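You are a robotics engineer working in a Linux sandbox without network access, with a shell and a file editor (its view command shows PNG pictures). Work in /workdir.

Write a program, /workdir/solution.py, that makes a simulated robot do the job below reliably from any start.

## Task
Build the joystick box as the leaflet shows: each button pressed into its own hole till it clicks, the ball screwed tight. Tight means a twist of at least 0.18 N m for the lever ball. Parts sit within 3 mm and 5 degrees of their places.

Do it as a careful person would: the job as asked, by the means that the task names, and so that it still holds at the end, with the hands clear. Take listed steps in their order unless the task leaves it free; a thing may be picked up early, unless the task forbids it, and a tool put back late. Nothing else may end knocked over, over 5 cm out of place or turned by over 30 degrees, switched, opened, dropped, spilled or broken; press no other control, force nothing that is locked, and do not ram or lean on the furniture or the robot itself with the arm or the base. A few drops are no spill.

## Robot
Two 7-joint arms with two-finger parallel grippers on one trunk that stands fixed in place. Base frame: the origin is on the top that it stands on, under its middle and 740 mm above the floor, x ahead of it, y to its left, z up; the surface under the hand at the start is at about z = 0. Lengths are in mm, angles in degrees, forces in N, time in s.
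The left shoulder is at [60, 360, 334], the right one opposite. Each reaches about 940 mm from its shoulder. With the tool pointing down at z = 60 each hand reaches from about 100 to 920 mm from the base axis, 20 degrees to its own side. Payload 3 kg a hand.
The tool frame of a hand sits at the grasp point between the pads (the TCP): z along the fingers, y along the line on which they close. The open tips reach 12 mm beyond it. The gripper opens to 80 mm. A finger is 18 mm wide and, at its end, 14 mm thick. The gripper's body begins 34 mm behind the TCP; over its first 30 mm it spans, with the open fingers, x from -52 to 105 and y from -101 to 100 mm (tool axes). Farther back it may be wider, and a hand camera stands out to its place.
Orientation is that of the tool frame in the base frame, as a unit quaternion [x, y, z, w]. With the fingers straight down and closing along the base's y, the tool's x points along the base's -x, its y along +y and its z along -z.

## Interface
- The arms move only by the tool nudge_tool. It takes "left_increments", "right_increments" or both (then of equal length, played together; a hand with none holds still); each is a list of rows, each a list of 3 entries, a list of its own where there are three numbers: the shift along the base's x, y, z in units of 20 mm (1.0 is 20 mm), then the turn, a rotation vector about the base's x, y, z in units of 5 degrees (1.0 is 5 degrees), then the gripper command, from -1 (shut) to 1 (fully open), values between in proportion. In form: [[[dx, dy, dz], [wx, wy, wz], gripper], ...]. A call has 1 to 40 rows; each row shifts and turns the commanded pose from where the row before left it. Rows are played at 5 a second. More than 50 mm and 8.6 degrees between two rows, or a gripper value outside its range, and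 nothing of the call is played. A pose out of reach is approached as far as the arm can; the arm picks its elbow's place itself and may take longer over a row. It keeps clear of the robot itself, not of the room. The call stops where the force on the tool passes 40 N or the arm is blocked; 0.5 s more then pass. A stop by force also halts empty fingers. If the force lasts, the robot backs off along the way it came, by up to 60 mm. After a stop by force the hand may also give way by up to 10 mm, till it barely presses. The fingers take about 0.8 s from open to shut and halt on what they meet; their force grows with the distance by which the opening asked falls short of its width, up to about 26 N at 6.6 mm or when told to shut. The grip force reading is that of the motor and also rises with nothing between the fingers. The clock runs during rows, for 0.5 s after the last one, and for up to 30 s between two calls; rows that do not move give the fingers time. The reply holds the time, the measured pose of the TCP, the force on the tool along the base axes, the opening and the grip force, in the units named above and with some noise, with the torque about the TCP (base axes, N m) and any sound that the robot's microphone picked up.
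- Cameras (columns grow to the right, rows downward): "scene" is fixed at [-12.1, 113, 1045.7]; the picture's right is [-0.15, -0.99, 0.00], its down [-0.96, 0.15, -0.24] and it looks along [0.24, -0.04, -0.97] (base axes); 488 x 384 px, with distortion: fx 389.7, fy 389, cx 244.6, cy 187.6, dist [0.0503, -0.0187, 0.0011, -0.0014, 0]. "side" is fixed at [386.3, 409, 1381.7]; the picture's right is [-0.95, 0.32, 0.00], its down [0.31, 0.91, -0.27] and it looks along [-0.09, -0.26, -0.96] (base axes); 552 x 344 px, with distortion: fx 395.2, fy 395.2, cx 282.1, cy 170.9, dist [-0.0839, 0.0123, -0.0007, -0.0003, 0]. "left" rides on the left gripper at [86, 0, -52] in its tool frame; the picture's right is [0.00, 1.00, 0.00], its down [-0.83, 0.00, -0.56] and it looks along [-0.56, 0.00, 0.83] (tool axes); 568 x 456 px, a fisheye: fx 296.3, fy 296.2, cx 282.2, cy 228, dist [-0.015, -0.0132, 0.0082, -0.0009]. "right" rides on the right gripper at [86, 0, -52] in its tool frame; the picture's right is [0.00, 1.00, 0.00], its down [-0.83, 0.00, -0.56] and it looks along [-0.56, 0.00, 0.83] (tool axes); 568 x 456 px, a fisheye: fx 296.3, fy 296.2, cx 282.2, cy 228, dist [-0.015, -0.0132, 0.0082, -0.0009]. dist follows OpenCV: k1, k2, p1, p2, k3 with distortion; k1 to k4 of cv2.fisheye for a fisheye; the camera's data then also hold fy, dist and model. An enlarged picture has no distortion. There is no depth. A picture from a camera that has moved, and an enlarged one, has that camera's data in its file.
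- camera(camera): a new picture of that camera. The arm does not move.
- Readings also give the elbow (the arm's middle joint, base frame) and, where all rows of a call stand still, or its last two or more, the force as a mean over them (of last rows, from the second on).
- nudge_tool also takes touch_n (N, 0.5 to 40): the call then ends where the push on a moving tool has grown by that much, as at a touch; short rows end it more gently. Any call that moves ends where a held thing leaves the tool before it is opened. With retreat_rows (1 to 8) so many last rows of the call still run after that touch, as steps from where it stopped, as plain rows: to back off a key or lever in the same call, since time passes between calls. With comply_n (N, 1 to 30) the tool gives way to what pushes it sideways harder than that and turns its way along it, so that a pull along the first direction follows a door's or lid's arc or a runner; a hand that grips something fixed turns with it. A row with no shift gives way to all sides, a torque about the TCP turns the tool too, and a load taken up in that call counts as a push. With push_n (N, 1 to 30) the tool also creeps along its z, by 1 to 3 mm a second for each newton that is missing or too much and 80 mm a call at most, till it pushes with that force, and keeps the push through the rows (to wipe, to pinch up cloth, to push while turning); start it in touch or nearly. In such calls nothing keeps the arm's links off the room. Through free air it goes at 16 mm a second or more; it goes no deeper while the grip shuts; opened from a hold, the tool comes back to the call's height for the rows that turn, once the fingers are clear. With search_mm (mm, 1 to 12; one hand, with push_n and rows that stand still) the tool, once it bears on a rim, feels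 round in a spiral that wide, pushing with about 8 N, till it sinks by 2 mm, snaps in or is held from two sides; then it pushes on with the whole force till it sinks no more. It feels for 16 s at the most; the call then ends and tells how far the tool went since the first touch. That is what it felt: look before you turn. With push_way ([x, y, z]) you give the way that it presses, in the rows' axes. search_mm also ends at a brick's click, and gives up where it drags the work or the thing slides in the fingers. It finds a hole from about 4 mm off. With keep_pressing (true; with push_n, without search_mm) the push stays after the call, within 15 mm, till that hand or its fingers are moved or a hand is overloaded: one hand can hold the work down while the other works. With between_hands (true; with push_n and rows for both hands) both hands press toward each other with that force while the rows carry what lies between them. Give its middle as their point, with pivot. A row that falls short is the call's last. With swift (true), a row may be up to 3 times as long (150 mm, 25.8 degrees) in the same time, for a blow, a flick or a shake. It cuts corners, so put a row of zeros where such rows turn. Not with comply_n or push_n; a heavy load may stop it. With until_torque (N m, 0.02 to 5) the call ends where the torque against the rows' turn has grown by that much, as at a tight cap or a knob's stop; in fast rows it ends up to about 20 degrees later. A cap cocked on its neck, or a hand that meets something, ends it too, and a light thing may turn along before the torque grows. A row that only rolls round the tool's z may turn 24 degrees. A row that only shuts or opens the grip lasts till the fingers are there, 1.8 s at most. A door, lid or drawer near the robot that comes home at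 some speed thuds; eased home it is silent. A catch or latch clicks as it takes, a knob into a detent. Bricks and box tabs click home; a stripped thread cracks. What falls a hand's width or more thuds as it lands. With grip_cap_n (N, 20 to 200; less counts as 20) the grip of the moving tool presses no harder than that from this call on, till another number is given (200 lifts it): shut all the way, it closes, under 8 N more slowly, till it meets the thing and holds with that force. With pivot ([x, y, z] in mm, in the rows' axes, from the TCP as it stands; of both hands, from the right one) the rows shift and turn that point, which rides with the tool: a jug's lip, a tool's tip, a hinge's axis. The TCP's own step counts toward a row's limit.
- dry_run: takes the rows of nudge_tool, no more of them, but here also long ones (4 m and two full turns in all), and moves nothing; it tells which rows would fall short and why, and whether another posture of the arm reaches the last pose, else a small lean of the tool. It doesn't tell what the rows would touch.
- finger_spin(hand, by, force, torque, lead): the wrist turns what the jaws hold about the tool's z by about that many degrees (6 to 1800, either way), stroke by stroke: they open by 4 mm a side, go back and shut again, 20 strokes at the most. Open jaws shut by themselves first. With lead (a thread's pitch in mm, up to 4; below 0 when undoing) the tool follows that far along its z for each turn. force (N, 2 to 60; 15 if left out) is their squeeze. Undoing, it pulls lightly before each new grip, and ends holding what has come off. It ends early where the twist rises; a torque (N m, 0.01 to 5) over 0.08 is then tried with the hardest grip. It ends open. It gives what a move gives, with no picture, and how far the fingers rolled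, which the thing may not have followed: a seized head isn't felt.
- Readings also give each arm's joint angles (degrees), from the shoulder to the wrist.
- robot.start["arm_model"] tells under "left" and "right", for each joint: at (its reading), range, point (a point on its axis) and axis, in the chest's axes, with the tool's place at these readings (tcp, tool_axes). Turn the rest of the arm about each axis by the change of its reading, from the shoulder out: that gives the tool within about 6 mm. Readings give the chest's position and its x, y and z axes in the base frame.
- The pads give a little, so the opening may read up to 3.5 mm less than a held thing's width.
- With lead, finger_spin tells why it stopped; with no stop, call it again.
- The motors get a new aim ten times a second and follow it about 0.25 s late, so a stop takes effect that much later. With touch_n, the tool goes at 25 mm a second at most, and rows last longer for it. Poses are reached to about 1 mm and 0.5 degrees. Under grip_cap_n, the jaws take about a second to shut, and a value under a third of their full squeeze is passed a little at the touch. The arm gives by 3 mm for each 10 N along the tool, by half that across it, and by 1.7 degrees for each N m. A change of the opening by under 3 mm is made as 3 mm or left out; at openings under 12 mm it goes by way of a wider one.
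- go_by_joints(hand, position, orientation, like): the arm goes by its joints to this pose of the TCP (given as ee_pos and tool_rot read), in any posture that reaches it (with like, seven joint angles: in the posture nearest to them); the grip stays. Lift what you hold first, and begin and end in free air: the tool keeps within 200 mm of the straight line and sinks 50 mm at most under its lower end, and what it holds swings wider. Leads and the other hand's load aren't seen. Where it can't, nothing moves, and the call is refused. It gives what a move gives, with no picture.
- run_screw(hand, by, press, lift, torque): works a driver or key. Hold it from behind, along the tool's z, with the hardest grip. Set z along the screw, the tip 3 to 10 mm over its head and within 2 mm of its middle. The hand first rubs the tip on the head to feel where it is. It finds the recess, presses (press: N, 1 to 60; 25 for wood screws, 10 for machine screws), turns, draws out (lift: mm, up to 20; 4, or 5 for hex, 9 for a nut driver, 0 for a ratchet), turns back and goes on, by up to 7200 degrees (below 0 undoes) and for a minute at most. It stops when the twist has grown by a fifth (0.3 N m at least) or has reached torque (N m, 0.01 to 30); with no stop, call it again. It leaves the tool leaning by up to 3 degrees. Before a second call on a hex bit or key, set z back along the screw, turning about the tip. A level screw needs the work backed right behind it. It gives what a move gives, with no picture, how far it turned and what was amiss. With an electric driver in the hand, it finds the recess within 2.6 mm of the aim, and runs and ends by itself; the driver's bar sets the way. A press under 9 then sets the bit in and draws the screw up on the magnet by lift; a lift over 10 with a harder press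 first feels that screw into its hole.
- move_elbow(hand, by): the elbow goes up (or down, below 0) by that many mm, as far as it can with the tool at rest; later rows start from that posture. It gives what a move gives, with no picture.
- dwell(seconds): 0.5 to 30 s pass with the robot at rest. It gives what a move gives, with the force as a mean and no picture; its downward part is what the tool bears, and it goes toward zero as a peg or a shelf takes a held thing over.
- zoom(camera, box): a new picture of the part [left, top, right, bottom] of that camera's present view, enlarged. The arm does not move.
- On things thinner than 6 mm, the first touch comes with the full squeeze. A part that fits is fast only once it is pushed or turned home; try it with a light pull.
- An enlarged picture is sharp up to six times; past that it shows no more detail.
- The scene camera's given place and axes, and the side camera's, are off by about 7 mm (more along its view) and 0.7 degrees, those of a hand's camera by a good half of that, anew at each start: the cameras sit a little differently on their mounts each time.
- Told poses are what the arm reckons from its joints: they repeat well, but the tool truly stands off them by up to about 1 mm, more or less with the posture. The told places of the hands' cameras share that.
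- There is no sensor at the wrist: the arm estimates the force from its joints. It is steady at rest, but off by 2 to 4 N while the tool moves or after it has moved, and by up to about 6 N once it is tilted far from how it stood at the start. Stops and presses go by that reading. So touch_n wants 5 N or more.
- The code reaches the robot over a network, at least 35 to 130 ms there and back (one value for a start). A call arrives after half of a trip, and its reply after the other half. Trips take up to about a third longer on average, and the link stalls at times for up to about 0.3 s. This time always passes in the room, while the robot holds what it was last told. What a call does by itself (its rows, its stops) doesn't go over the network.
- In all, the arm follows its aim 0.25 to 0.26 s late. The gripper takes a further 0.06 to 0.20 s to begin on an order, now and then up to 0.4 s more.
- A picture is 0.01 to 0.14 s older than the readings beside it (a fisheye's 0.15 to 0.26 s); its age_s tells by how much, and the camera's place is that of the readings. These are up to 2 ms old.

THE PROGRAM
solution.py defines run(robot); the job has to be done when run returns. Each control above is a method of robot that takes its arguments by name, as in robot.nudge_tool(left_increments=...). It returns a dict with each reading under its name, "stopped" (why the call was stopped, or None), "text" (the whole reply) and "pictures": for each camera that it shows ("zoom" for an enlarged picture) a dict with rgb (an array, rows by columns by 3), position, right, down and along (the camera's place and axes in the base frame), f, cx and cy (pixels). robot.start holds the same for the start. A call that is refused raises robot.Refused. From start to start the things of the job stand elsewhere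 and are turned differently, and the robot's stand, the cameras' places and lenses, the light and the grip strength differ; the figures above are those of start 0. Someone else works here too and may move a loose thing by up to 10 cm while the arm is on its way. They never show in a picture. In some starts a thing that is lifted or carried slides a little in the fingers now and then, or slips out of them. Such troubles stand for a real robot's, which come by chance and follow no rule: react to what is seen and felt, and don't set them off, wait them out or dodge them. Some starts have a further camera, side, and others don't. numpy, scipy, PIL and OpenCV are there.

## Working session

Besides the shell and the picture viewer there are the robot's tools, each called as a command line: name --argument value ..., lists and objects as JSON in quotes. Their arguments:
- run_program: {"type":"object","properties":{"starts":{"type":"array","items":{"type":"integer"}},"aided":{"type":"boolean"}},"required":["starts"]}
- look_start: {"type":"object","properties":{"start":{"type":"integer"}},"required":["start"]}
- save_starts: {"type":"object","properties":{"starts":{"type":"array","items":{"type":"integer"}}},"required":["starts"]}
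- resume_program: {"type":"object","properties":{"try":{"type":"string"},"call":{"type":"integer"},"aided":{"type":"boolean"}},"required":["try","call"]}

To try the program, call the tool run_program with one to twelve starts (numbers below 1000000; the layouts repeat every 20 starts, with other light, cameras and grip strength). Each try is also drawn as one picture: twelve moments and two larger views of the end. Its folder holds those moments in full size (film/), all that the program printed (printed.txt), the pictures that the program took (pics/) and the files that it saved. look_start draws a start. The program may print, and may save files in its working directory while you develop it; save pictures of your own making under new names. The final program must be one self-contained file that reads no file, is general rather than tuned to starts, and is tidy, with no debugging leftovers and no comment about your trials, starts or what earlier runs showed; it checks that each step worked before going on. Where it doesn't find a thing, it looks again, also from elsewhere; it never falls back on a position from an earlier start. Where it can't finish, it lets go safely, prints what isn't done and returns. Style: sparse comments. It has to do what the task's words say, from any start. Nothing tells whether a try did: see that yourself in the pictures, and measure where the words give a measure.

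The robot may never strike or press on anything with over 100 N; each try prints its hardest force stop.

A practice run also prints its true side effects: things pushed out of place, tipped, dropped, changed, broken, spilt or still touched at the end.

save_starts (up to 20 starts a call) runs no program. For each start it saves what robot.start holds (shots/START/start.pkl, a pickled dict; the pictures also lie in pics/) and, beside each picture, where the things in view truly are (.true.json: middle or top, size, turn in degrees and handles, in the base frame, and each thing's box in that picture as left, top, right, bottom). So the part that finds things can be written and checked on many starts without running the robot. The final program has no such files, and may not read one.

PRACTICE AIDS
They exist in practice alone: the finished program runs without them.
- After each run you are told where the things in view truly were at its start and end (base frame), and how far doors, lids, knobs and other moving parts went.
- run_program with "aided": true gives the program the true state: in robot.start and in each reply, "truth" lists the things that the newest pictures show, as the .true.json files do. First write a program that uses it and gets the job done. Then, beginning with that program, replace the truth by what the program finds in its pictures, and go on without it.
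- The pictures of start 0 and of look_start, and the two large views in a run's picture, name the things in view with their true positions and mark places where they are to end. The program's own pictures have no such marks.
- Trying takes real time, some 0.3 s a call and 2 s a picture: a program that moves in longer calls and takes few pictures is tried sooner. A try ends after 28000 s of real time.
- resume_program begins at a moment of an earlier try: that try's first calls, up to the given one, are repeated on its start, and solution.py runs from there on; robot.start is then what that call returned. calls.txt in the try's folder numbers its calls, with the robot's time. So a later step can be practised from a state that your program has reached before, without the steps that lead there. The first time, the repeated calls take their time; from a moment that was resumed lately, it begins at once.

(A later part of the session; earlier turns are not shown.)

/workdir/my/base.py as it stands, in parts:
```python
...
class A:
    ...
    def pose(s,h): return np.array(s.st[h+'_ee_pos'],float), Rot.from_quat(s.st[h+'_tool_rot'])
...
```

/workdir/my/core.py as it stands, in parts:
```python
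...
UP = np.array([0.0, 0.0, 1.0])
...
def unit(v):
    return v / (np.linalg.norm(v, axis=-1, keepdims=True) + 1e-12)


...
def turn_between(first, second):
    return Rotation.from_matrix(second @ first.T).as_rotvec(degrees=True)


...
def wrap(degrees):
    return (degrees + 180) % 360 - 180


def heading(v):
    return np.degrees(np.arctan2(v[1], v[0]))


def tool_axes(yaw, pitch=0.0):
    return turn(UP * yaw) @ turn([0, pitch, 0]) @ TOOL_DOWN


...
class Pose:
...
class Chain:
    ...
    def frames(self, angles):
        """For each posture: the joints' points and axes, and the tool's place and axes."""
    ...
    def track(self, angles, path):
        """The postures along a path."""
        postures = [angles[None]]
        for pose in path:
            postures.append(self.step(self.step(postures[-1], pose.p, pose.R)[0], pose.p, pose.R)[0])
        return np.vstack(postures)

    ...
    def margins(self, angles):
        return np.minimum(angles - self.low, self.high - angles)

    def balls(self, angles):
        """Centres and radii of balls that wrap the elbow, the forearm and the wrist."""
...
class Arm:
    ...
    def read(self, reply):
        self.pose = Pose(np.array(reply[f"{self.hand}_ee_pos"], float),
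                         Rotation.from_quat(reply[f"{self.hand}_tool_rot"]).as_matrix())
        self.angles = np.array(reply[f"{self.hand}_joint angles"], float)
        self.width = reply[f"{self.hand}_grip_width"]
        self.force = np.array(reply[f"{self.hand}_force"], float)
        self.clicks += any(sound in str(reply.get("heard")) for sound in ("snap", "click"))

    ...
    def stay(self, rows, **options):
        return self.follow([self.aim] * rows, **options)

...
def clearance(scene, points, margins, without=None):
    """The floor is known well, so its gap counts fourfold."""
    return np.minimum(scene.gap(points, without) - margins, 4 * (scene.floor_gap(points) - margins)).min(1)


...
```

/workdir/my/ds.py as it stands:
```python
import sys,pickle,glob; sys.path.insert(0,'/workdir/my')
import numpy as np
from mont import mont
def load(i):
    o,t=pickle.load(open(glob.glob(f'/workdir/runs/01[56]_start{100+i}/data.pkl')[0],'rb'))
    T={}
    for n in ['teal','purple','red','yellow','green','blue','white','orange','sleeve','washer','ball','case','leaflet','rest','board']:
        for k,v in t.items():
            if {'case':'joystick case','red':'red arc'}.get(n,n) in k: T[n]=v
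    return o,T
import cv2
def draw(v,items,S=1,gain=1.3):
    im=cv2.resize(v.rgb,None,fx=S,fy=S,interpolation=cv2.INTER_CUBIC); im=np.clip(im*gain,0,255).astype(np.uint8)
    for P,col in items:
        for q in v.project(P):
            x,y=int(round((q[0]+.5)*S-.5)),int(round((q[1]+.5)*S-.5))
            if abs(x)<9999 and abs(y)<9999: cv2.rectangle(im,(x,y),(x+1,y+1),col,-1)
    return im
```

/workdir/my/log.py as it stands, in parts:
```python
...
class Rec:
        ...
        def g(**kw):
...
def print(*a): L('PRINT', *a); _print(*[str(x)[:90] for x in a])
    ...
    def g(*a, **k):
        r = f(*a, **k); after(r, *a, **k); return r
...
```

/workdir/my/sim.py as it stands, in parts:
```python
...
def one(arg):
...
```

```bash
cd /workdir && cat my/sim.py my/log.py my/sub.py my/build.py my/p1.py
```

```text
# kinematic dry simulation of the planner: true scenes, no pictures
from ds import *; import core; from core import *; import time,copy
from multiprocessing import Pool
np.set_printoptions(precision=0, suppress=True, linewidth=220)
S=pickle.load(open('scenes.pkl','rb')); F=pickle.load(open('fits.pkl','rb'))
class Fake:
    class Refused(Exception): pass
    def __init__(s,i):
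        s.start=pickle.load(open(f'/workdir/shots/{i}/start.pkl','rb')); s.r={k:v for k,v in s.start.items() if k!='pictures'}; s.t=0
    def run(s,h,rows):
        a=s.job.arms[h]; T=a.aim; path=[]
        for d,w,g in rows: T=T.nudged(np.r_[np.array(d)*20,np.array(w)*5]); path.append(T)
        return a,path,a.chain.track(a.angles,path)
    def dry_run(s,**k):
        (key,rows),=k.items(); a,path,q=s.run(key.split('_')[0],rows); P=np.vstack([T.out(hand_points(46)[0]) for T in path])
        bad=min(cylinder_gap(P-x,92,-400,60).min() for x in SHOULDERS.values())<0
        return {'text':'would fall short; no clear posture' if bad else 'ok'}
    def nudge_tool(s,**k):
        key=[x for x in k if 'incr' in x][0]; h=key.split('_')[0]; a,path,q=s.run(h,k[key]); s.t+=len(path)/5+.6
        if s.job.scene.board:
            g=clearance(s.job.scene,*a.chain.balls(q)).min(); m=a.chain.margins(q).min()
            if g<-3 or m<0.5: s.out.append(f'!!{h[0]} arm{g:.0f} mg{m:.0f} {path[-1].p}')
        w=(k[key][-1][2]+1)*40
        if w<1 and (a.holds or s.picking): w=HANDLING[a.holds or s.picking].width-1
        s.r.update({h+'_ee_pos':path[-1].p,h+'_tool_rot':Rotation.from_matrix(path[-1].R).as_quat(),h+'_joint angles':q[-1],h+'_grip_width':w,'heard':'snap' if k.get('touch_n')==30 else None}); return s.r
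    def finger_spin(s,**k): return {**s.r,'stopped':'torque asked'}
def one(arg):
    i,seed=arg; rb=Fake(i); rb.out=out=[]; rb.picking=None; sc=copy.deepcopy(S[i]); truth={r[1]:r[2] for r in F if r[0]==i}; t0=time.time()
    if seed:
        rng=np.random.default_rng(seed*100+i); sc.loose=truth
        for n in rng.choice(STEPS[:9],3,replace=False):
            for _ in range(99):
                p=truth[n].p*[1,1,0]+np.r_[rng.uniform(-90,90,2),0]; p[2]=sc.floor(p)
                if sc.gap(p[None]+UP*15,n)[0]>35 and sc.is_flat(p,22) and p[0]>60:
                    truth[n]=sc.resting(n,p+UP*15,-UP,UP if rng.random()<.4 else tilted(90 if n=='sleeve' else 83,rng.uniform(0,360))); break
    class J(Job):
        def set_up(s):
            for a in s.arms.values(): a.move(Pose(np.r_[a.pose.p[:2], 400], a.pose.R), 45)
            next(s.tour()); s.scene=sc; sc.loose=dict(truth)
            for a in s.arms.values():
                s.use(a); side=1 if a.hand=='left' else -1
                for yaw,pitch in ((55, 5), (0, 32), (-85, 5)):
                    try: s.travel(a,facing(sc.case.out([-10,0,0]),215,tool_axes(side*yaw,pitch)))
                    except Trouble: out.append(f'cal{a.hand[0]}{yaw}')
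        def survey(s,w):
            list(islice(s.tour(),4)); s.is_stale=False
            if w and w not in sc.loose: raise Trouble('lost')
        def look_closely(s,n,e): return e
        def measure_held(s,v): return True
        def refit_case(s,v): pass
        def find_on_seat(s,n): return 0
        def pick(s,n):
            rb.picking=n; p=sc.loose[n]; Job.pick(s,n); rb.picking=None; l=lean_in_hand(s.arm.held)
            if abs(l)>20 or NR[0]: out.append(f'{n}({p.p[0]:.0f},{p.p[1]:.0f},t{angle(p.axis,UP):.0f}){s.arm.hand[0]}{l:.0f}'+(f' nr{NR[0]}' if NR[0] else '')); NR[0]=0
        def set_down(s):
            n=s.arm.holds; Job.set_down(s); p=sc.loose[n]; out.append(f'>{n[:2]}({p.p[0]:.0f},{p.p[1]:.0f},t{angle(p.axis,UP):.0f})')
    NR=[0]
    def fr(*a):
        r=find_route(*a); NR[0]+=r is None; return r
    core.find_route=fr; core.print=lambda *a: out.append('**'+' '.join(map(str,a)))
    Arm.look=lambda s:None; Arm.zoom=lambda s,*a:None
    rb.job=j=J(rb)
    try: j.work()
    except Trouble as t: out.append('FAIL '+str(t))
    j.withdraw()
    if not all(a.is_at(PARKING[a.hand],10,5) for a in j.arms.values()): out.append('NOT PARKED')
    print(f'L{i} {time.time()-t0:.0f}s/{rb.t:.0f}s',' '.join(out)[:600],flush=True)
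if __name__=='__main__':
    seed=int(sys.argv[1])
    with Pool(2) as p: p.map(one,[(int(i),seed) for i in sys.argv[2:] or range(20)],1)


# ---------------- development only ----------------
import pickle, time, traceback
np.set_printoptions(precision=1, suppress=True, linewidth=200)
class Rec:
    def __init__(s, robot):
        s._r = robot; s.start = robot.start; s.Refused = robot.Refused; s.last = robot.start; s.n = 0; s.truth = {}; s.pics = []
        s._t(robot.start)
    def _t(s, r):
        for t in r.get('truth') or []: s.truth[t['name']] = t
    def __getattr__(s, k):
        f = getattr(s._r, k)
        def g(**kw):
            r = f(**kw); s.n += 1; s._t(r)
            if 'left_ee_pos' in r: s.last = r
            o = {a: b for a, b in kw.items() if 'increments' not in a}
            if k == 'dry_run' and 'short' in r['text']: L('    dry', r['text'].replace(' would fall short','').replace(' (1 is at the shoulder)','')[:4]+' '+r['text'].split('(',1)[1][:170])
            if k in ('nudge_tool', 'finger_spin') and (o or r['stopped'] or r.get('heard')):
                h = kw.get('hand') or [a for a in kw if 'incr' in a][0].split('_')[0]
                L('    ', k, o, r[h + '_ee_pos'], 'F', r[h + '_force'], 'w', r[h + '_grip_width'], r.get('heard'), (r['stopped'] or '')[:100].replace('the force on the tool changed by as much as was asked', 'TOUCH')[:80], [v for a, v in r.items() if 'went since' in a or 'rolled' in a])
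            return r
        return g
    def T(s, n):
        n = {'case': 'joystick case', 'red': 'red arc'}.get(n, n)
        for k, t in s.truth.items():
            if n in k: return t
LOG = open('log.txt', 'w')
def L(*a): _print(f"[{RB.n} {RB.last['clock']:.0f}]", *a, file=LOG, flush=True)
_print = print
def print(*a): L('PRINT', *a); _print(*[str(x)[:90] for x in a])
def TR(n):
    t = RB.T(n); return (np.array(t['centre']), t['tilt']) if t else (np.full(3, np.nan), None)
def wrapf(owner, name, after):
    f = owner[name] if isinstance(owner, dict) else getattr(owner, name)
    def g(*a, **k):
        r = f(*a, **k); after(r, *a, **k); return r
    owner.__setitem__(name, g) if isinstance(owner, dict) else setattr(owner, name, g)
G = globals(); DUMP = []
def keep(kind, view, **k):
    v = dict(view.__dict__); v.pop('light'); v['rgb'] = cv2.imencode('.png', v['rgb'])[1]
    v['tool'] = (view.tool.p, view.tool.R); v['eye'] = (view.eye.p, view.eye.R); v['screens'] = [(a, b) for _, a, b in view.screens]
    sc = JB.scene; P = lambda p: p and (p.p, p.R)
    DUMP.append(dict(kind=kind, n=RB.n, view=v, case=P(sc.case), board=P(sc.board), leaflet=P(sc.leaflet), fitted=list(sc.fitted), white=JB.white, hand=JB.arm.hand,
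                     truth={n: TR(n) for n in STEPS + ['case']}, **{a: P(b) if isinstance(b, Pose) else b for a, b in k.items()}))
def _ex(r, view, scene, name, near, white, reach=9, like=None):
    L('  examine', name, 'like' if like else '', r[0].p, f'tilt {angle(r[0].axis, UP):.0f} sup {r[1]:.2f} err', r[0].p - TR(name)[0], TR(name)[1])
    if like: keep('close', view, name=name, like=like, pose=r[0])
wrapf(G, 'examine', _ex)
FITS = []
wrapf(G, 'fit_part', lambda r, view, *a, **k: FITS.append((r, view)))
wrapf(G, 'fit_level', lambda r, *a, **k: FITS.append((r, None)))
wrapf(G, 'fit_mount', lambda r, v: L('mount', r[0], r[1].p - TR('case')[0], np.round(np.array(r[2]) * 100)))
wrapf(Job, 'map_furniture', lambda r, j, v: L('furniture', [round(f[0][1], 2) for f in FITS[-2:]], j.scene.board and j.scene.board.p, j.scene.leaflet and j.scene.leaflet.p))
wrapf(Job, 'refit_case', lambda r, j, v: L('  case', j.scene.case.p, f'{heading(j.scene.case.R[:, 0]):.1f} sup {FITS[-1][0][1]:.2f} err', (j.scene.case.p - TR('case')[0])[:2]))
_mh = Job.measure_held
def mh(j, v):
    b = j.arm.held; n0 = len(FITS); r = _mh(j, v); a = j.arm; p = v.tool @ a.held
    L('  held', b.p, '->', a.held.p, f'lean {lean_in_hand(b):.1f} -> {lean_in_hand(a.held):.1f} sup {max(f[0][1] for f in FITS[n0:]):.2f} err', p.p - TR(a.holds)[0], f'tilt {angle(p.axis, UP):.1f}', TR(a.holds)[1])
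    keep('held', v, name=a.holds, before=b, pose=a.held); return r
Job.measure_held = mh
def _hs(r, j, n):
    L('  over seat', r, f'{max(f[0][1] for f in FITS[-int(np.ceil(HANDLING[n].entry / 4)):]):.2f} true', TR(n)[0] - j.scene.seat(n), TR(n)[1]); keep('seat', FITS[-1][1], name=n)
wrapf(Job, 'height_over_seat', _hs)
wrapf(Job, 'pick', lambda r, j, n: L('PICKED', n, j.arm.hand, f'w {j.arm.width} lean {lean_in_hand(j.arm.held):.0f} yaw {lean_and_yaw(j.arm.hand, j.arm.aim)[1]:.0f}'))
wrapf(Job, 'set_down', lambda r, j: L('SET DOWN', j.arm.pose.p))
wrapf(Arm, 'settle', lambda r, a, goal, w: L('    settled', a.pose.p - goal.p, 'aim', a.aim.p - goal.p, 'rot', turn_between(goal.R, a.pose.R)))
def _fo(r, a, path, **k):
    if JB.scene.board is not None:
        g = clearance(JB.scene, *a.chain.balls(a.angles[None]))[0]; P = a.chain.frames(a.angles[None])[0][0]
        u = unit(P[4] - P[0]); up = unit(UP - u * u[2]); sw = np.degrees(np.arctan2((P[3] - P[0]) @ np.cross(up, u), (P[3] - P[0]) @ up))
        if g < 0 or abs(sw) > 35: L('    ELBOW', a.hand, P[3], f'gap {g:.0f} swivel {sw:.0f}')
    if not k and not a.is_at(path[-1], 3, 2): L('    short', a.hand, a.pose.p - path[-1].p, turn_between(path[-1].R, a.pose.R))
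wrapf(G, 'find_route', lambda r, sc, a, stops: r or L('    no route', a.hand, stops[0].p, f'yaw {lean_and_yaw(a.hand, stops[0])[1]:.0f} tail', -stops[0].axis * 10))
wrapf(Job, 'survey', lambda r, j, w: L('SURVEY missing', [n for n in STEPS if n not in (*j.scene.loose, *j.scene.fitted)]))
wrapf(Arm, 'follow', _fo)
_ji = Job.__init__
def ji(j, r):
    global JB; JB = j; _ji(j, r)
Job.__init__ = ji
_run = run
def run(robot):
    global RB; RB = Rec(robot)
    try: _run(RB)
    except Exception: _print(traceback.format_exc())
    L('END', len(JB.scene.fitted), f'cpu {time.process_time():.0f}'); pickle.dump(DUMP, open('dump.pkl', 'wb'))
def sub(f,a,b):
    f='/workdir/'+f; s=open(f).read(); assert s.count(a)==1,(f,a,s.count(a)); open(f,'w').write(s.replace(a,b))
def between(f,a,b,new):
    f='/workdir/'+f; s=open(f).read(); i=s.index(a); j=s.index(b,i) if b else len(s); open(f,'w').write(s[:i]+new+s[j:])
import sys,glob
s=''.join(open(f).read() for f in sorted(glob.glob('/workdir/src/*.py')))
open('/workdir/my/core.py','w').write(s)
for t in sys.argv[1:]: s+=open('/workdir/my/%s.py'%t).read()
open('/workdir/solution.py','w').write(s)
compile(s,'solution.py','exec')
from ds import *; from core import *; import time
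S=pickle.load(open('scenes.pkl','rb')); F=pickle.load(open('fits.pkl','rb'))
class R: start=pickle.load(open('/workdir/shots/0/start.pkl','rb'))
arms=[Arm(R,h) for h in ('right','left')]
for i in map(int,sys.argv[1:]) if sys.argv[1:] else range(20):
    sc=S[i]; sc.loose={r[1]:r[2] for r in F if r[0]==i}; s=f'L{i} '; t0=time.time()
    for n in STEPS:
        part=sc.loose[n]; g=rank_grasps(sc,arms,n,part)
        if not g: s+=f'{n}({part.p[0]:.0f},{part.p[1]:.0f},t{angle(part.axis,UP):.0f}/{heading(part.axis):.0f}):NONE| '
        else:
            c,h,t,op=g[0].cost,g[0].arm,g[0].tool,g[0].opening; lean=lean_in_hand(t.inverse()@part); gap=room(sc,[t],op,n)[0]
            if c>6: s+=f'{n}({part.p[0]:.0f},{part.p[1]:.0f},t{angle(part.axis,UP):.0f}):{h.hand[0]} l{lean:.0f} g{gap:.0f} c{c:.0f} n{len(g)} o{op:.0f}| '
        del sc.loose[n]; sc.fitted.append(n)
    print(s,f'{time.time()-t0:.0f}s')
```

```bash
cd /workdir && python3 my/build.py log && cd my && cat > sim2.py <<'EOF'
from sim import *
import sim
def swv(a,q):
    P=a.chain.frames(q[None])[0][0]; u=unit(P[4]-P[0]); up=unit(UP-u*u[2]); return np.degrees(np.arctan2((P[3]-P[0])@np.cross(up,u),(P[3]-P[0])@up))
_cf=core.can_follow; N=[0]
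def cf(scene,arm,path):
    r=_cf(scene,arm,path)
    if not r and N[0]<int(sys.argv[2]):
        N[0]+=1
        q=arm.chain.track(arm.angles,path); g=clearance(scene,*arm.chain.balls(q)); m=arm.chain.margins(q); k=g.argmin(); kk=m.min(1).argmin()
        print(arm.hand[0],arm.aim.p,'->',path[-1].p,f'sw0 {swv(arm,q[0]):.0f} g0 {g[0]:.0f} gmin {g.min():.0f}@{k}/{len(q)} sw {swv(arm,q[k]):.0f}', f'mg {m.min():.0f} j{m[kk].argmin()+1}@{kk}', q[kk])
    return r
core.can_follow=cf
one((int(sys.argv[1]),0))
EOF
for l in 0 2 3; do OMP_NUM_THREADS=1 python3 sim2.py $l 14; done
```

```text
r [ 400. -190.  370.] -> [ 318. -290.   21.] sw0 31 g0 129 gmin 24@17/21 sw -0 mg -1 j4@13 [   2.  -19.    9.  175.   50.   32. -110.]
r [ 400. -190.  370.] -> [ 318. -290.   21.] sw0 31 g0 129 gmin 24@17/21 sw -0 mg -1 j4@13 [   2.  -19.    9.  175.   50.   32. -110.]
r [ 400. -190.  370.] -> [ 318. -290.   21.] sw0 31 g0 129 gmin 24@22/26 sw 0 mg 1 j4@22 [   2.   -5.    3.  173.   69.   28. -152.]
r [ 400. -190.  370.] -> [ 318. -290.   21.] sw0 31 g0 129 gmin 24@17/21 sw -0 mg -1 j4@13 [   2.  -19.    9.  175.   50.   32. -110.]
r [ 318. -314.   85.] -> [ 396. -297.   66.] sw0 1 g0 24 gmin -26@17/21 sw -29 mg -3 j4@5 [  -3.   -3.   18.  177.   25.    3. -106.]
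r [ 318. -314.   85.] -> [ 396. -297.   66.] sw0 1 g0 24 gmin -4@24/26 sw 42 mg -3 j4@5 [  -9.  -12.   24.  177.   27.   11. -107.]
r [ 318. -314.   85.] -> [ 396. -297.   66.] sw0 1 g0 24 gmin -6@25/27 sw 42 mg -3 j4@5 [  -9.  -13.   24.  177.   27.   12. -107.]
r [ 318. -314.   85.] -> [ 396. -297.   66.] sw0 1 g0 24 gmin -28@24/28 sw -29 mg 1 j4@0 [   2.   -7.    5.  173.   68.   28. -150.]
r [ 318. -314.   85.] -> [ 396. -297.   66.] sw0 1 g0 24 gmin 5@29/31 sw 40 mg -1 j4@4 [  -4.  -17.   16.  175.   37.   20. -117.]
r [443. 140. 124.] -> [ 480. -340.  480.] sw0 20 g0 43 gmin -124@17/18 sw -42 mg 20 j3@0 [-94. -36. 144. 108.  29.  45. -41.]
r [443. 140. 124.] -> [ 480. -340.  480.] sw0 20 g0 43 gmin -124@17/18 sw -42 mg 20 j3@0 [-94. -36. 144. 108.  29.  45. -41.]
r [443. 140. 124.] -> [ 480. -340.  480.] sw0 20 g0 43 gmin -124@18/19 sw -42 mg 20 j3@0 [-94. -36. 144. 108.  29.  45. -41.]
r [443. 140. 124.] -> [ 480. -340.  480.] sw0 20 g0 43 gmin -124@17/18 sw -42 mg 20 j3@0 [-94. -36. 144. 108.  29.  45. -41.]
r [443. 140. 124.] -> [ 480. -340.  480.] sw0 20 g0 43 gmin -124@18/19 sw -42 mg 20 j3@0 [-94. -36. 144. 108.  29.  45. -41.]
L0 31s/181s teal(317,-280,t86)r60 >te(410,-350,t0) **the right arm has no clear way **the right arm has no clear way **the right arm has no clear way **the right arm has no clear way **the right arm has no clear way **the right arm has no clear way **the right arm has no clear way **the right arm has no clear way **the right arm has no clear way **the right arm has no clear way FAIL gave up on the red part NOT PARKED
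r [345.  81. 124.] -> [ 228. -127.   37.] sw0 -27 g0 163 gmin -32@10/14 sw -23 mg -1 j4@13 [ -80.  -10.  131.  175.  -21.   -8. -128.]
r [345.  81. 124.] -> [ 228. -127.   37.] sw0 -27 g0 163 gmin -57@10/17 sw -36 mg -0 j4@10 [ -81.   42.  118.  174.  -63.   43. -103.]
r [345.  81. 124.] -> [ 228. -127.   37.] sw0 -27 g0 163 gmin -32@12/16 sw -23 mg 0 j4@15 [ -73.  -11.  121.  174.  -36.   -9. -117.]
r [345.  81. 124.] -> [ 228. -127.   37.] sw0 -27 g0 163 gmin -32@14/18 sw -23 mg -1 j4@17 [ -78.  -10.  129.  175.  -23.   -9. -127.]
r [345.  81. 124.] -> [ 228. -127.   37.] sw0 -27 g0 163 gmin -59@12/19 sw -37 mg -0 j4@12 [ -80.   42.  118.  174.  -64.   44. -103.]
r [345.  81. 124.] -> [ 228. -127.   37.] sw0 -27 g0 163 gmin -32@12/16 sw -23 mg 1 j4@15 [ -72.  -11.  119.  173.  -41.   -9. -113.]
r [345.  81. 124.] -> [ 228. -127.   37.] sw0 -27 g0 163 gmin -39@13/22 sw -39 mg 1 j4@18 [-69.  25. 104. 173. -73.  27. -96.]
r [345.  81. 124.] -> [ 228. -127.   37.] sw0 -27 g0 163 gmin -32@16/20 sw -24 mg 1 j4@16 [-70.  24. 105. 173. -72.  26. -96.]
r [345.  81. 124.] -> [ 228. -127.   37.] sw0 -27 g0 163 gmin -59@12/19 sw -37 mg -0 j4@12 [ -80.   42.  118.  174.  -64.   44. -103.]
r [345.  81. 124.] -> [ 228. -127.   37.] sw0 -27 g0 163 gmin -31@17/21 sw -25 mg 1 j4@17 [-69.  26. 104. 173. -73.  27. -95.]
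r [345.  81. 124.] -> [ 228. -127.   37.] sw0 -27 g0 163 gmin -31@19/23 sw -25 mg 1 j4@19 [-69.  26. 103. 173. -73.  28. -95.]
r [345.  81. 124.] -> [ 228. -127.   37.] sw0 -27 g0 163 gmin -40@15/24 sw -39 mg 2 j4@20 [-68.  26. 103. 172. -74.  28. -95.]
r [345.  81. 124.] -> [ 228. -127.   37.] sw0 -27 g0 163 gmin -31@16/20 sw -24 mg 1 j4@16 [-70.  25. 105. 173. -72.  26. -96.]
r [345.  81. 124.] -> [ 228. -127.   37.] sw0 -27 g0 163 gmin -65@17/24 sw -39 mg -0 j4@17 [ -79.   44.  116.  174.  -66.   46. -102.]
L2 18s/296s **the right arm has no clear way **the right arm has no clear way **the right arm has no clear way **the right arm has no clear way **the right arm has no clear way **the right arm has no clear way **the right arm has no clear way **the right arm has no clear way **the right arm has no clear way **the right arm has no clear way FAIL gave up on the white part NOT PARKED
r [443.  89. 124.] -> [ 480. -340.  480.] sw0 -31 g0 168 gmin -73@15/17 sw -42 mg 30 j3@16 [-113.   41.  134.  121.  -28.   91.   29.]
r [443.  89. 124.] -> [ 480. -340.  480.] sw0 -31 g0 168 gmin -73@15/17 sw -42 mg 30 j3@16 [-113.   41.  134.  121.  -28.   91.   29.]
r [443.  89. 124.] -> [ 480. -340.  480.] sw0 -31 g0 168 gmin -78@17/19 sw -44 mg 30 j3@18 [-112.   42.  134.  121.  -29.   91.   30.]
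r [443.  89. 124.] -> [ 480. -340.  480.] sw0 -31 g0 168 gmin -73@15/17 sw -42 mg 30 j3@16 [-113.   41.  134.  121.  -28.   91.   29.]
r [443.  89. 124.] -> [ 480. -340.  480.] sw0 -31 g0 168 gmin -78@17/19 sw -44 mg 30 j3@18 [-112.   42.  134.  121.  -29.   91.   30.]
r [443.  89. 124.] -> [ 480. -340.  480.] sw0 -31 g0 168 gmin -55@17/18 sw -36 mg 26 j3@16 [-118.   38.  138.  122.  -24.   88.   25.]
r [443.  89. 124.] -> [ 480. -340.  480.] sw0 -31 g0 168 gmin -73@15/17 sw -42 mg 30 j3@16 [-113.   41.  134.  121.  -28.   91.   29.]
r [443.  89. 124.] -> [ 480. -340.  480.] sw0 -31 g0 168 gmin -78@17/19 sw -44 mg 30 j3@18 [-112.   42.  134.  121.  -29.   91.   30.]
r [443.  89. 124.] -> [ 480. -340.  480.] sw0 -31 g0 168 gmin -55@17/18 sw -36 mg 26 j3@16 [-118.   38.  138.  122.  -24.   88.   25.]
r [443.  89. 124.] -> [ 480. -340.  480.] sw0 -31 g0 168 gmin -81@21/22 sw -45 mg 31 j3@21 [-111.   43.  133.  121.  -30.   92.   31.]
r [443.  89. 124.] -> [ 480. -340.  480.] sw0 -31 g0 168 gmin -78@17/18 sw -44 mg 30 j3@17 [-111.   42.  134.  121.  -29.   91.   30.]
r [443.  89. 124.] -> [ 480. -340.  480.] sw0 -31 g0 168 gmin -78@17/19 sw -44 mg 30 j3@18 [-112.   42.  134.  121.  -29.   91.   30.]
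r [443.  89. 124.] -> [ 480. -340.  480.] sw0 -31 g0 168 gmin -55@17/18 sw -36 mg 26 j3@16 [-118.   38.  138.  122.  -24.   88.   25.]
r [443.  89. 124.] -> [ 480. -340.  480.] sw0 -31 g0 168 gmin -81@21/22 sw -45 mg 31 j3@21 [-111.   43.  133.  121.  -30.   92.   31.]
L3 20s/274s **the right arm has no clear way red(197,-263,t0)l0 nr1 **the right arm has no clear way **the right arm has no clear way **the right arm has no clear way **the right arm has no clear way **the right arm has no clear way **the right arm has no clear way **the right arm has no clear way **the right arm has no clear way **the right arm has no clear way **the right arm has no clear way FAIL gave up on the blue part NOT PARKED
```

```bash
cd /workdir && cat my/t_elbow.py | head -30 && cat > my/t_joint.py <<'EOF'

np.set_printoptions(precision=1, suppress=True, linewidth=200)
def ik(ch, pose, q3=0.0):
    q = np.array([[0.0, -10, q3, 135, 0, 55, -45]]); q[:, 0] = ch.axes[0, 2] * heading(pose.p - ch.points[0]) - q3
    for _ in range(25):
        points, axes, place, tool = ch.frames(q)
        miss = np.c_[(pose.p - place) / 1000, Rotation.from_matrix(pose.R @ tool.transpose(0, 2, 1)).as_rotvec()]
        size = np.linalg.norm(miss * [4, 4, 4, 1, 1, 1], axis=1)
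        s = np.concatenate([np.cross(axes, place[:, None] - points) / 1000, axes], -1); s[:, 2] = 0
        pull = np.linalg.solve(s.transpose(0, 2, 1) @ s + 1e-4 * np.eye(6), miss[..., None])
        q = q + np.degrees(s @ pull)[..., 0] / np.maximum(1, size / 0.4)[:, None]
    q[:, 6] = wrap(q[:, 6] + 45) - 45
    return q[0]
def run(robot):
    a = Arm(robot, 'right'); l = Arm(robot, 'left'); t = 0
    for arm, p, yaw, pitch, q3 in [(l, (480, 340, 480), 0, 0, 0), (a, (400, -190, 370), 0, 32, 0), (a, (400, -190, 370), 0, 32, 30), (a, (400, -190, 370), 0, 32, 0), (a, (400, -185, 370), 0, 32, 0),
                                   (a, (440, 100, 200), 150, 0, 0), (a, (440, 100, 140), -60, 0, 0), (a, (330, -280, 130), 0, 0, 0), (a, (300, -100, 150), 90, -15, 0), (a, (200, -60, 150), 60, 0, 0),
                                   (a, (480, -340, 480), 0, 0, 0), (l, (400, 0, 200), 0, 0, 0), (l, (300, 300, 200), -100, 0, 0), (l, (480, -300, 480), 0, 0, 0)]:
        T = Pose(np.array(p, float), tool_axes(yaw, pitch)); q = ik(arm.chain, T, q3)
        try:
            r = robot.go_by_joints(hand=arm.hand, position=T.p.tolist(), orientation=Rotation.from_matrix(T.R).as_quat().tolist(), like=q.tolist())
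        except robot.Refused as e:
            print('REFUSED', p, q, e); continue
        q0 = arm.angles; arm.read(r); arm.aim = T
        print(p, f"dt {r['clock']-t:.1f} dq {np.abs(q-q0).max():.0f}", q, arm.angles - q, arm.pose.p - T.p, turn_between(T.R, arm.pose.R), r['stopped'])
        if t == 0: print(r['text'][:300])
        arm.stay(2); print('    after stay', arm.angles - q, arm.pose.p - T.p); t = r['clock'] + 1
EOF
python3 my/build.py t_joint
```

```text
import pickle
def run(robot):
    rng = np.random.default_rng(1); D = []
    arms = {h: Arm(robot, h) for h in SHOULDERS}
    def rec(kind, a, r, path=None):
        D.append(dict(kind=kind, hand=a.hand, q=r[a.hand + '_joint angles'], e=r[a.hand + '_elbow'], p=a.pose.p, R=a.pose.R, path=path and [(x.p, x.R) for x in path], stopped=r['stopped'], text=r['text'][:200]))
    for a in arms.values():
        rec('start', a, robot.start)
    def go(a, goal, chunk=40):
        path = glide(a.hand, a.aim, goal, 45); path += path[-1:]
        if 'fall short' in a.try_out(path): return False
        for i in range(0, len(path), chunk):
            r = a.follow(path[i:i + chunk]); rec('move', a, r, path[i:i + chunk])
        return True
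    for a in arms.values(): go(a, Pose(np.r_[a.pose.p[:2], 420], a.pose.R))
    for h, a in arms.items():
        s = 1 if h == 'left' else -1
        o = arms['left' if h == 'right' else 'right']
        go(o, Pose(np.array([480., -s * 340, 480]), TOOL_DOWN))
        for k in range(24):
            p = np.array([rng.uniform(230, 450), s * rng.uniform(-30, 300), rng.uniform(170, 330)])
            goal = Pose(p, tool_axes(easy_yaw(h, p) + rng.uniform(-110, 110), rng.uniform(-15, 35)))
            try: go(a, goal, 40 if k % 2 else 5)
            except Trouble as t: print(t); break
            if k % 4 == 3:
                r = robot.dwell(seconds=3); a.read(r); rec('dwell', a, r)
                r = robot.move_elbow(hand=h, by=200); a.read(r); rec('up', a, r)
                r = a.stay(5); rec('stay', a, r)
    pickle.dump((robot.start['arm_model'], D), open('elbow.pkl', 'wb'))
```

run_program --starts '[0]' --aided true

```text
start 0: the program ran to its end; ended at 43 s after 26 calls; force stops 0; side effects: none; picture: runs/022_start0/film.png
truly, at the start (base frame, mm): shaft sleeve middle [448.0, 341.0, 25.0], turned 175.0 degrees; dust washer middle [325.0, 361.0, 22.0], turned 90.0 degrees; large red arcade button middle [227.0, -95.0, 24.0], turned -146.0 degrees; large yellow arcade button middle [409.0, -63.0, 24.0], turned -78.0 degrees; large green arcade button middle [262.0, -32.0, 24.0], turned 108.0 degrees; large blue arcade button middle [430.0, -226.0, 24.0], turned -93.0 degrees; large white arcade button middle [113.0, -128.0, 15.0], turned 81.0 degrees; large orange arcade button middle [487.0, -134.0, 24.0], turned -144.0 degrees; small teal arcade button middle [317.0, -281.0, 13.0], turned 169.0 degrees; small purple arcade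 button middle [524.0, -57.0, 24.0], turned -83.0 degrees; lever ball middle [348.0, 472.0, 26.0], turned 154.0 degrees; joystick box leaflet middle [650.0, 135.0, 133.0], turned -90.0 degrees; joystick case middle [385.0, 135.0, 55.0], turned -90.0 degrees; peg rest middle [325.0, 395.0, 17.0], turned -90.0 degrees; grey project board middle [375.0, 135.0, 5.0], turned -90.0 degrees
truly, at the end (base frame, mm): shaft sleeve middle [448.0, 341.0, 25.0], turned 175.0 degrees; dust washer middle [325.0, 361.0, 22.0], turned 90.0 degrees; large red arcade button middle [227.0, -95.0, 24.0], turned -146.0 degrees; large yellow arcade button middle [409.0, -63.0, 24.0], turned -78.0 degrees; large green arcade button middle [262.0, -32.0, 24.0], turned 108.0 degrees; large blue arcade button middle [430.0, -226.0, 24.0], turned -93.0 degrees; large white arcade button middle [113.0, -128.0, 15.0], turned 81.0 degrees; large orange arcade button middle [487.0, -134.0, 24.0], turned -144.0 degrees; small teal arcade button middle [317.0, -281.0, 13.0], turned 169.0 degrees; small purple arcade button middle [524.0, -57.0, 24.0], turned -83.0 degrees; lever ball middle [348.0, 472.0, 26.0], turned 154.0 degrees; joystick case middle [385.0, 135.0, 55.0], turned -90.0 degrees; grey project board middle [375.0, 135.0, 5.0], turned -90.0 degrees; joystick box leaflet middle [650.0, 135.0, 133.0], turned -90.0 degrees; peg rest middle [325.0, 395.0, 17.0], turned -90.0 degrees
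0.1] [ 0.1 -0.3  0.2] None
    after stay [-2.7 -0.2  2.6  0.   0.2 -0.1 -0.5] [-0.2  0.2  0.2]
(400, -190, 370) dt 1.6 dq 30 [-12.  -13.3  30.  123.6  14.9  99.2  13.8] [ 2.   0.1 -1.7  0.  -0.3 -0.2  0.2] [-0.1  0.4  0.5] [ 0.1 -0.2  0.2] None
    after stay [ 2.1  0.2 -1.8  0.  -0.3 -0.2  0.2] [-0.1  0.3  0.5]
(400, -190, 370) dt 1.7 dq 30 [ 20.4 -11.4   0.  123.9  10.8  97.8  19. ] [-3.5 -0.2  3.5  0.1  0.3 -0.1 -0.6] [-0.4  0.4  0.2] [ 0.1 -0.2  0.2] None
    after stay [-3.6 -0.2  3.5  0.1  0.3 -0.1 -0.6] [-0.4  0.3  0.3]
(400, -185, 370) dt 0.7 dq 4 [ 21.  -11.1   0.  123.6  11.   97.7  19.5] [-4.  -0.1  3.8  0.   0.4  0.  -0.7] [ 0.5 -0.3  0.1] [ 0.1 -0.2  0.2] None
    after stay [-4.  -0.1  3.8  0.   0.4  0.  -0.7] [ 0.4 -0.4  0.2]
(440, 100, 200) dt 3.6 dq 118 [ 50.4  17.3   0.  116.1  -0.   46.6 -99.6] [-1.1 -0.   1.3  0.1 -0.9 -0.1  0.8] [-0.4  0.3  0. ] [-0.2 -0.2 -0. ] None
    after stay [-1.1  0.1  1.2 -0.  -0.8 -0.1  0.8] [ 0.1  0.1 -0.2]
(440, 100, 140) dt 5.9 dq 209 [ 50.4  23.4   0.  117.2  -0.   39.4 110.4] [ 0.4 -0.1 -0.4  0.1  0.  -0.1  0.3] [-0.3  0.3  0. ] [-0.1 -0.1 -0.1] None
    after stay [ 0.4 -0.1 -0.3  0.1  0.  -0.1  0.2] [-0.3  0.3  0. ]
(330, -280, 130) dt 3.7 dq 94 [ 16.4 -20.1   0.  177.3  -0.   22.8  16.5] [-43.4 -10.4  60.3  -3.6  51.7  11.1 -33.6] [-0.1 -0.1  0.3] [-0.2  0.   0. ] None
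    after stay [-43.4 -10.3  60.3  -3.5  51.7  11.  -33.5] [-0.2 -0.2  0.1]
(300, -100, 150) dt 2.9 dq 77 [ 50.  -13.2   0.  169.   37.6  15.8 -75.5] [-0.4  0.2  0.5 -0.2  0.1  0.   0.2] [ 0.4  0.2 -0.2] [-0.1 -0.1 -0.2] None
    after stay [-0.4  0.1  0.6 -0.2  0.2  0.   0.2] [0.4 0.3 0. ]
(200, -60, 150) dt 2.7 dq 80 [ 65.  -15.8   0.  168.5  -0.   27.3   5. ] [-1.6  0.2  1.9 -0.1  0.9  0.  -0.6] [-0.4  0.3 -0.1] [-0.1 -0.1  0.1] None
    after stay [-1.5  0.2  1.9 -0.1  1.   0.  -0.7] [-0.3  0.3 -0.1]
(480, -340, 480) dt 2.6 dq 61 [  2.7 -25.    0.  122.5  -0.   82.5   2.7] [-0.1 -0.1  0.  -0.   0.  -0.  -0. ] [-0.1 -0.3  0.5] [ 0.  -0.1 -0.1] None
    after stay [-0.1 -0.1  0.1 -0.   0.  -0.  -0. ] [-0.1  0.1  0.2]
(400, 0, 200) dt 2.0 dq 44 [ 46.7   2.5   0.  137.2  -0.   40.4  46.6] [-6.7  0.   6.7  0.  -0.6  0.   0.7] [-0.3 -0.6  0.4] [0.1 0.  0.1] None
    after stay [-6.7  0.   6.7  0.  -0.4 -0.1  0.4] [ 0.1 -0.1 -0.2]
REFUSED (300, 300, 200) [ 14.1 -47.5   0.  180.5  -0.   47.1 -85.9] it found no way there; nothing moved
REFUSED (480, -300, 480) [ 57.5  91.8   0.  -52.6   0.  140.8  57.5] it found no way there; nothing moved
```

```bash
cd /workdir && head -c 900 runs/022_start0/printed.txt; echo; cat runs/022_start0/calls.txt | head -8; python3 - <<'EOF'
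import pickle,glob,re,collections
s=pickle.load(open('shots/0/start.pkl','rb')); print(s['arm_model']['right']['range'])
C=collections.Counter()
for f in glob.glob('runs/*/printed.txt'):
    for l in open(f):
        if 'fall short' in l or 'clear posture' in l or 'dry ' in l: C[re.sub(r'-?[\d.]+','N',l.strip())[:330]]+=1
for k,v in C.most_common(14): print(v,k)
EOF
```

```text
(480, 340, 480) dt 1.5 dq 29 [  2.8 -25.    0.  122.5  -0.   82.5   2.7] [ 0.7 -0.2 -0.7  0.2 -0.2 -0.1  0.3] [-0.3  0.   0. ] [-0.1 -0.1  0.1] None
clock: 1.5
left_ee_pos: [479.7, 340.0, 480.0]
left_tool_rot: [-0.001, 1.0, -0.001, 0.001]
left_force: [1.8, -0.2, 1.0]
left_torque: [0.12, 0.17, -0.14]
left_grip_width: 80.0
left_grasp_force: 0.0
left_joint angles: [3.5, -25.2, -0.7, 122.7, -0.2, 82.4, 3.0]
left_elbow: [-0.0, 365.1, 655.0]
right_ee_
    after stay [ 0.7 -0.1 -0.6  0.1 -0.3 -0.   0.4] [-0.1 -0.1 -0.2]
(400, -190, 370) dt 1.6 dq 36 [ 20.4 -11.4   0.  123.9  10.8  97.8  19. ] [-2.7 -0.3  2.6  0.2  0.2 -0.3 -0.5] [-0.5  0.1  0.1] [ 0.1 -0.3  0.2] None
    after stay [-2.7 -0.2  2.6  0.   0.2 -0.1 -0.5] [-0.2  0.2  0.2]
(400, -190, 370) dt 1.6 dq 30 [-12.  -13.3  30.  123.6  14.9  99.2  13.8] [ 2.   0.1 -1.7  0.  -0.3 -0.2  0.2] [-0.1  0.4  0.5] [ 0.1 -0.2  0.2] None
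    after st
1 1.5 s go_by_joints
2 2.5 s nudge_tool
3 4.1 s go_by_joints
4 5.1 s nudge_tool
5 6.7 s go_by_joints
6 7.7 s nudge_tool
7 9.4 s go_by_joints
8 10.3 s nudge_tool
[[-164.0, 164.0], [-99.0, 99.0], [-164.0, 164.0], [6.0, 174.0], [-164.0, 164.0], [-33.0, 179.0], [-209.0, 119.0]]
23 [N N]     dry righ row N: the arm would meet the robot's body; short by N mm and N degrees; no clear posture reaches the last pose from here; it does with the tool turned by [N, N
12 [N N]     dry left row N: the arm would meet the robot's body; short by N mm and N degrees; no clear posture reaches the last pose from here; it does with the tool turned by [N, N
4 [N N]     dry righ row N: joint N at its end (N is at the shoulder); short by N mm and N degrees; no clear posture reaches the last pose from here)
2 DRY N {'stopped': None, 'text': 'right hand would fall short: row N, N (row N: joint N, N at its end (N is at the shoulder); short by N mm and N degrees; no clear posture reaches the last pose from here)', 'right hand would fall short': 'row N, N (row N: joint N, N at its end (N is at the shoulder); short by N mm and N degrees; 
1 DRY N {'stopped': None, 'text': "left hand would fall short: row N, N (row N: the arm would meet the robot's body; short by N mm and N degrees; another posture of the arm reaches the last pose)", 'left hand would fall short': "row N, N (row N: the arm would meet the robot's body; short by N mm and N degrees; another posture of t
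1 DRY N {'stopped': None, 'text': 'left hand would fall short: row N, N (row N: the arm would meet the other arm; short by N mm and N degrees; no clear posture reaches the last pose from here)', 'left hand would fall short': 'row N, N (row N: the arm would meet the other arm; short by N mm and N degrees; no clear posture reaches t
1 [N N]     dry righ row N: joint N, N at its end (N is at the shoulder); short by N mm and N degrees; no clear posture reaches the last pose from here)
```

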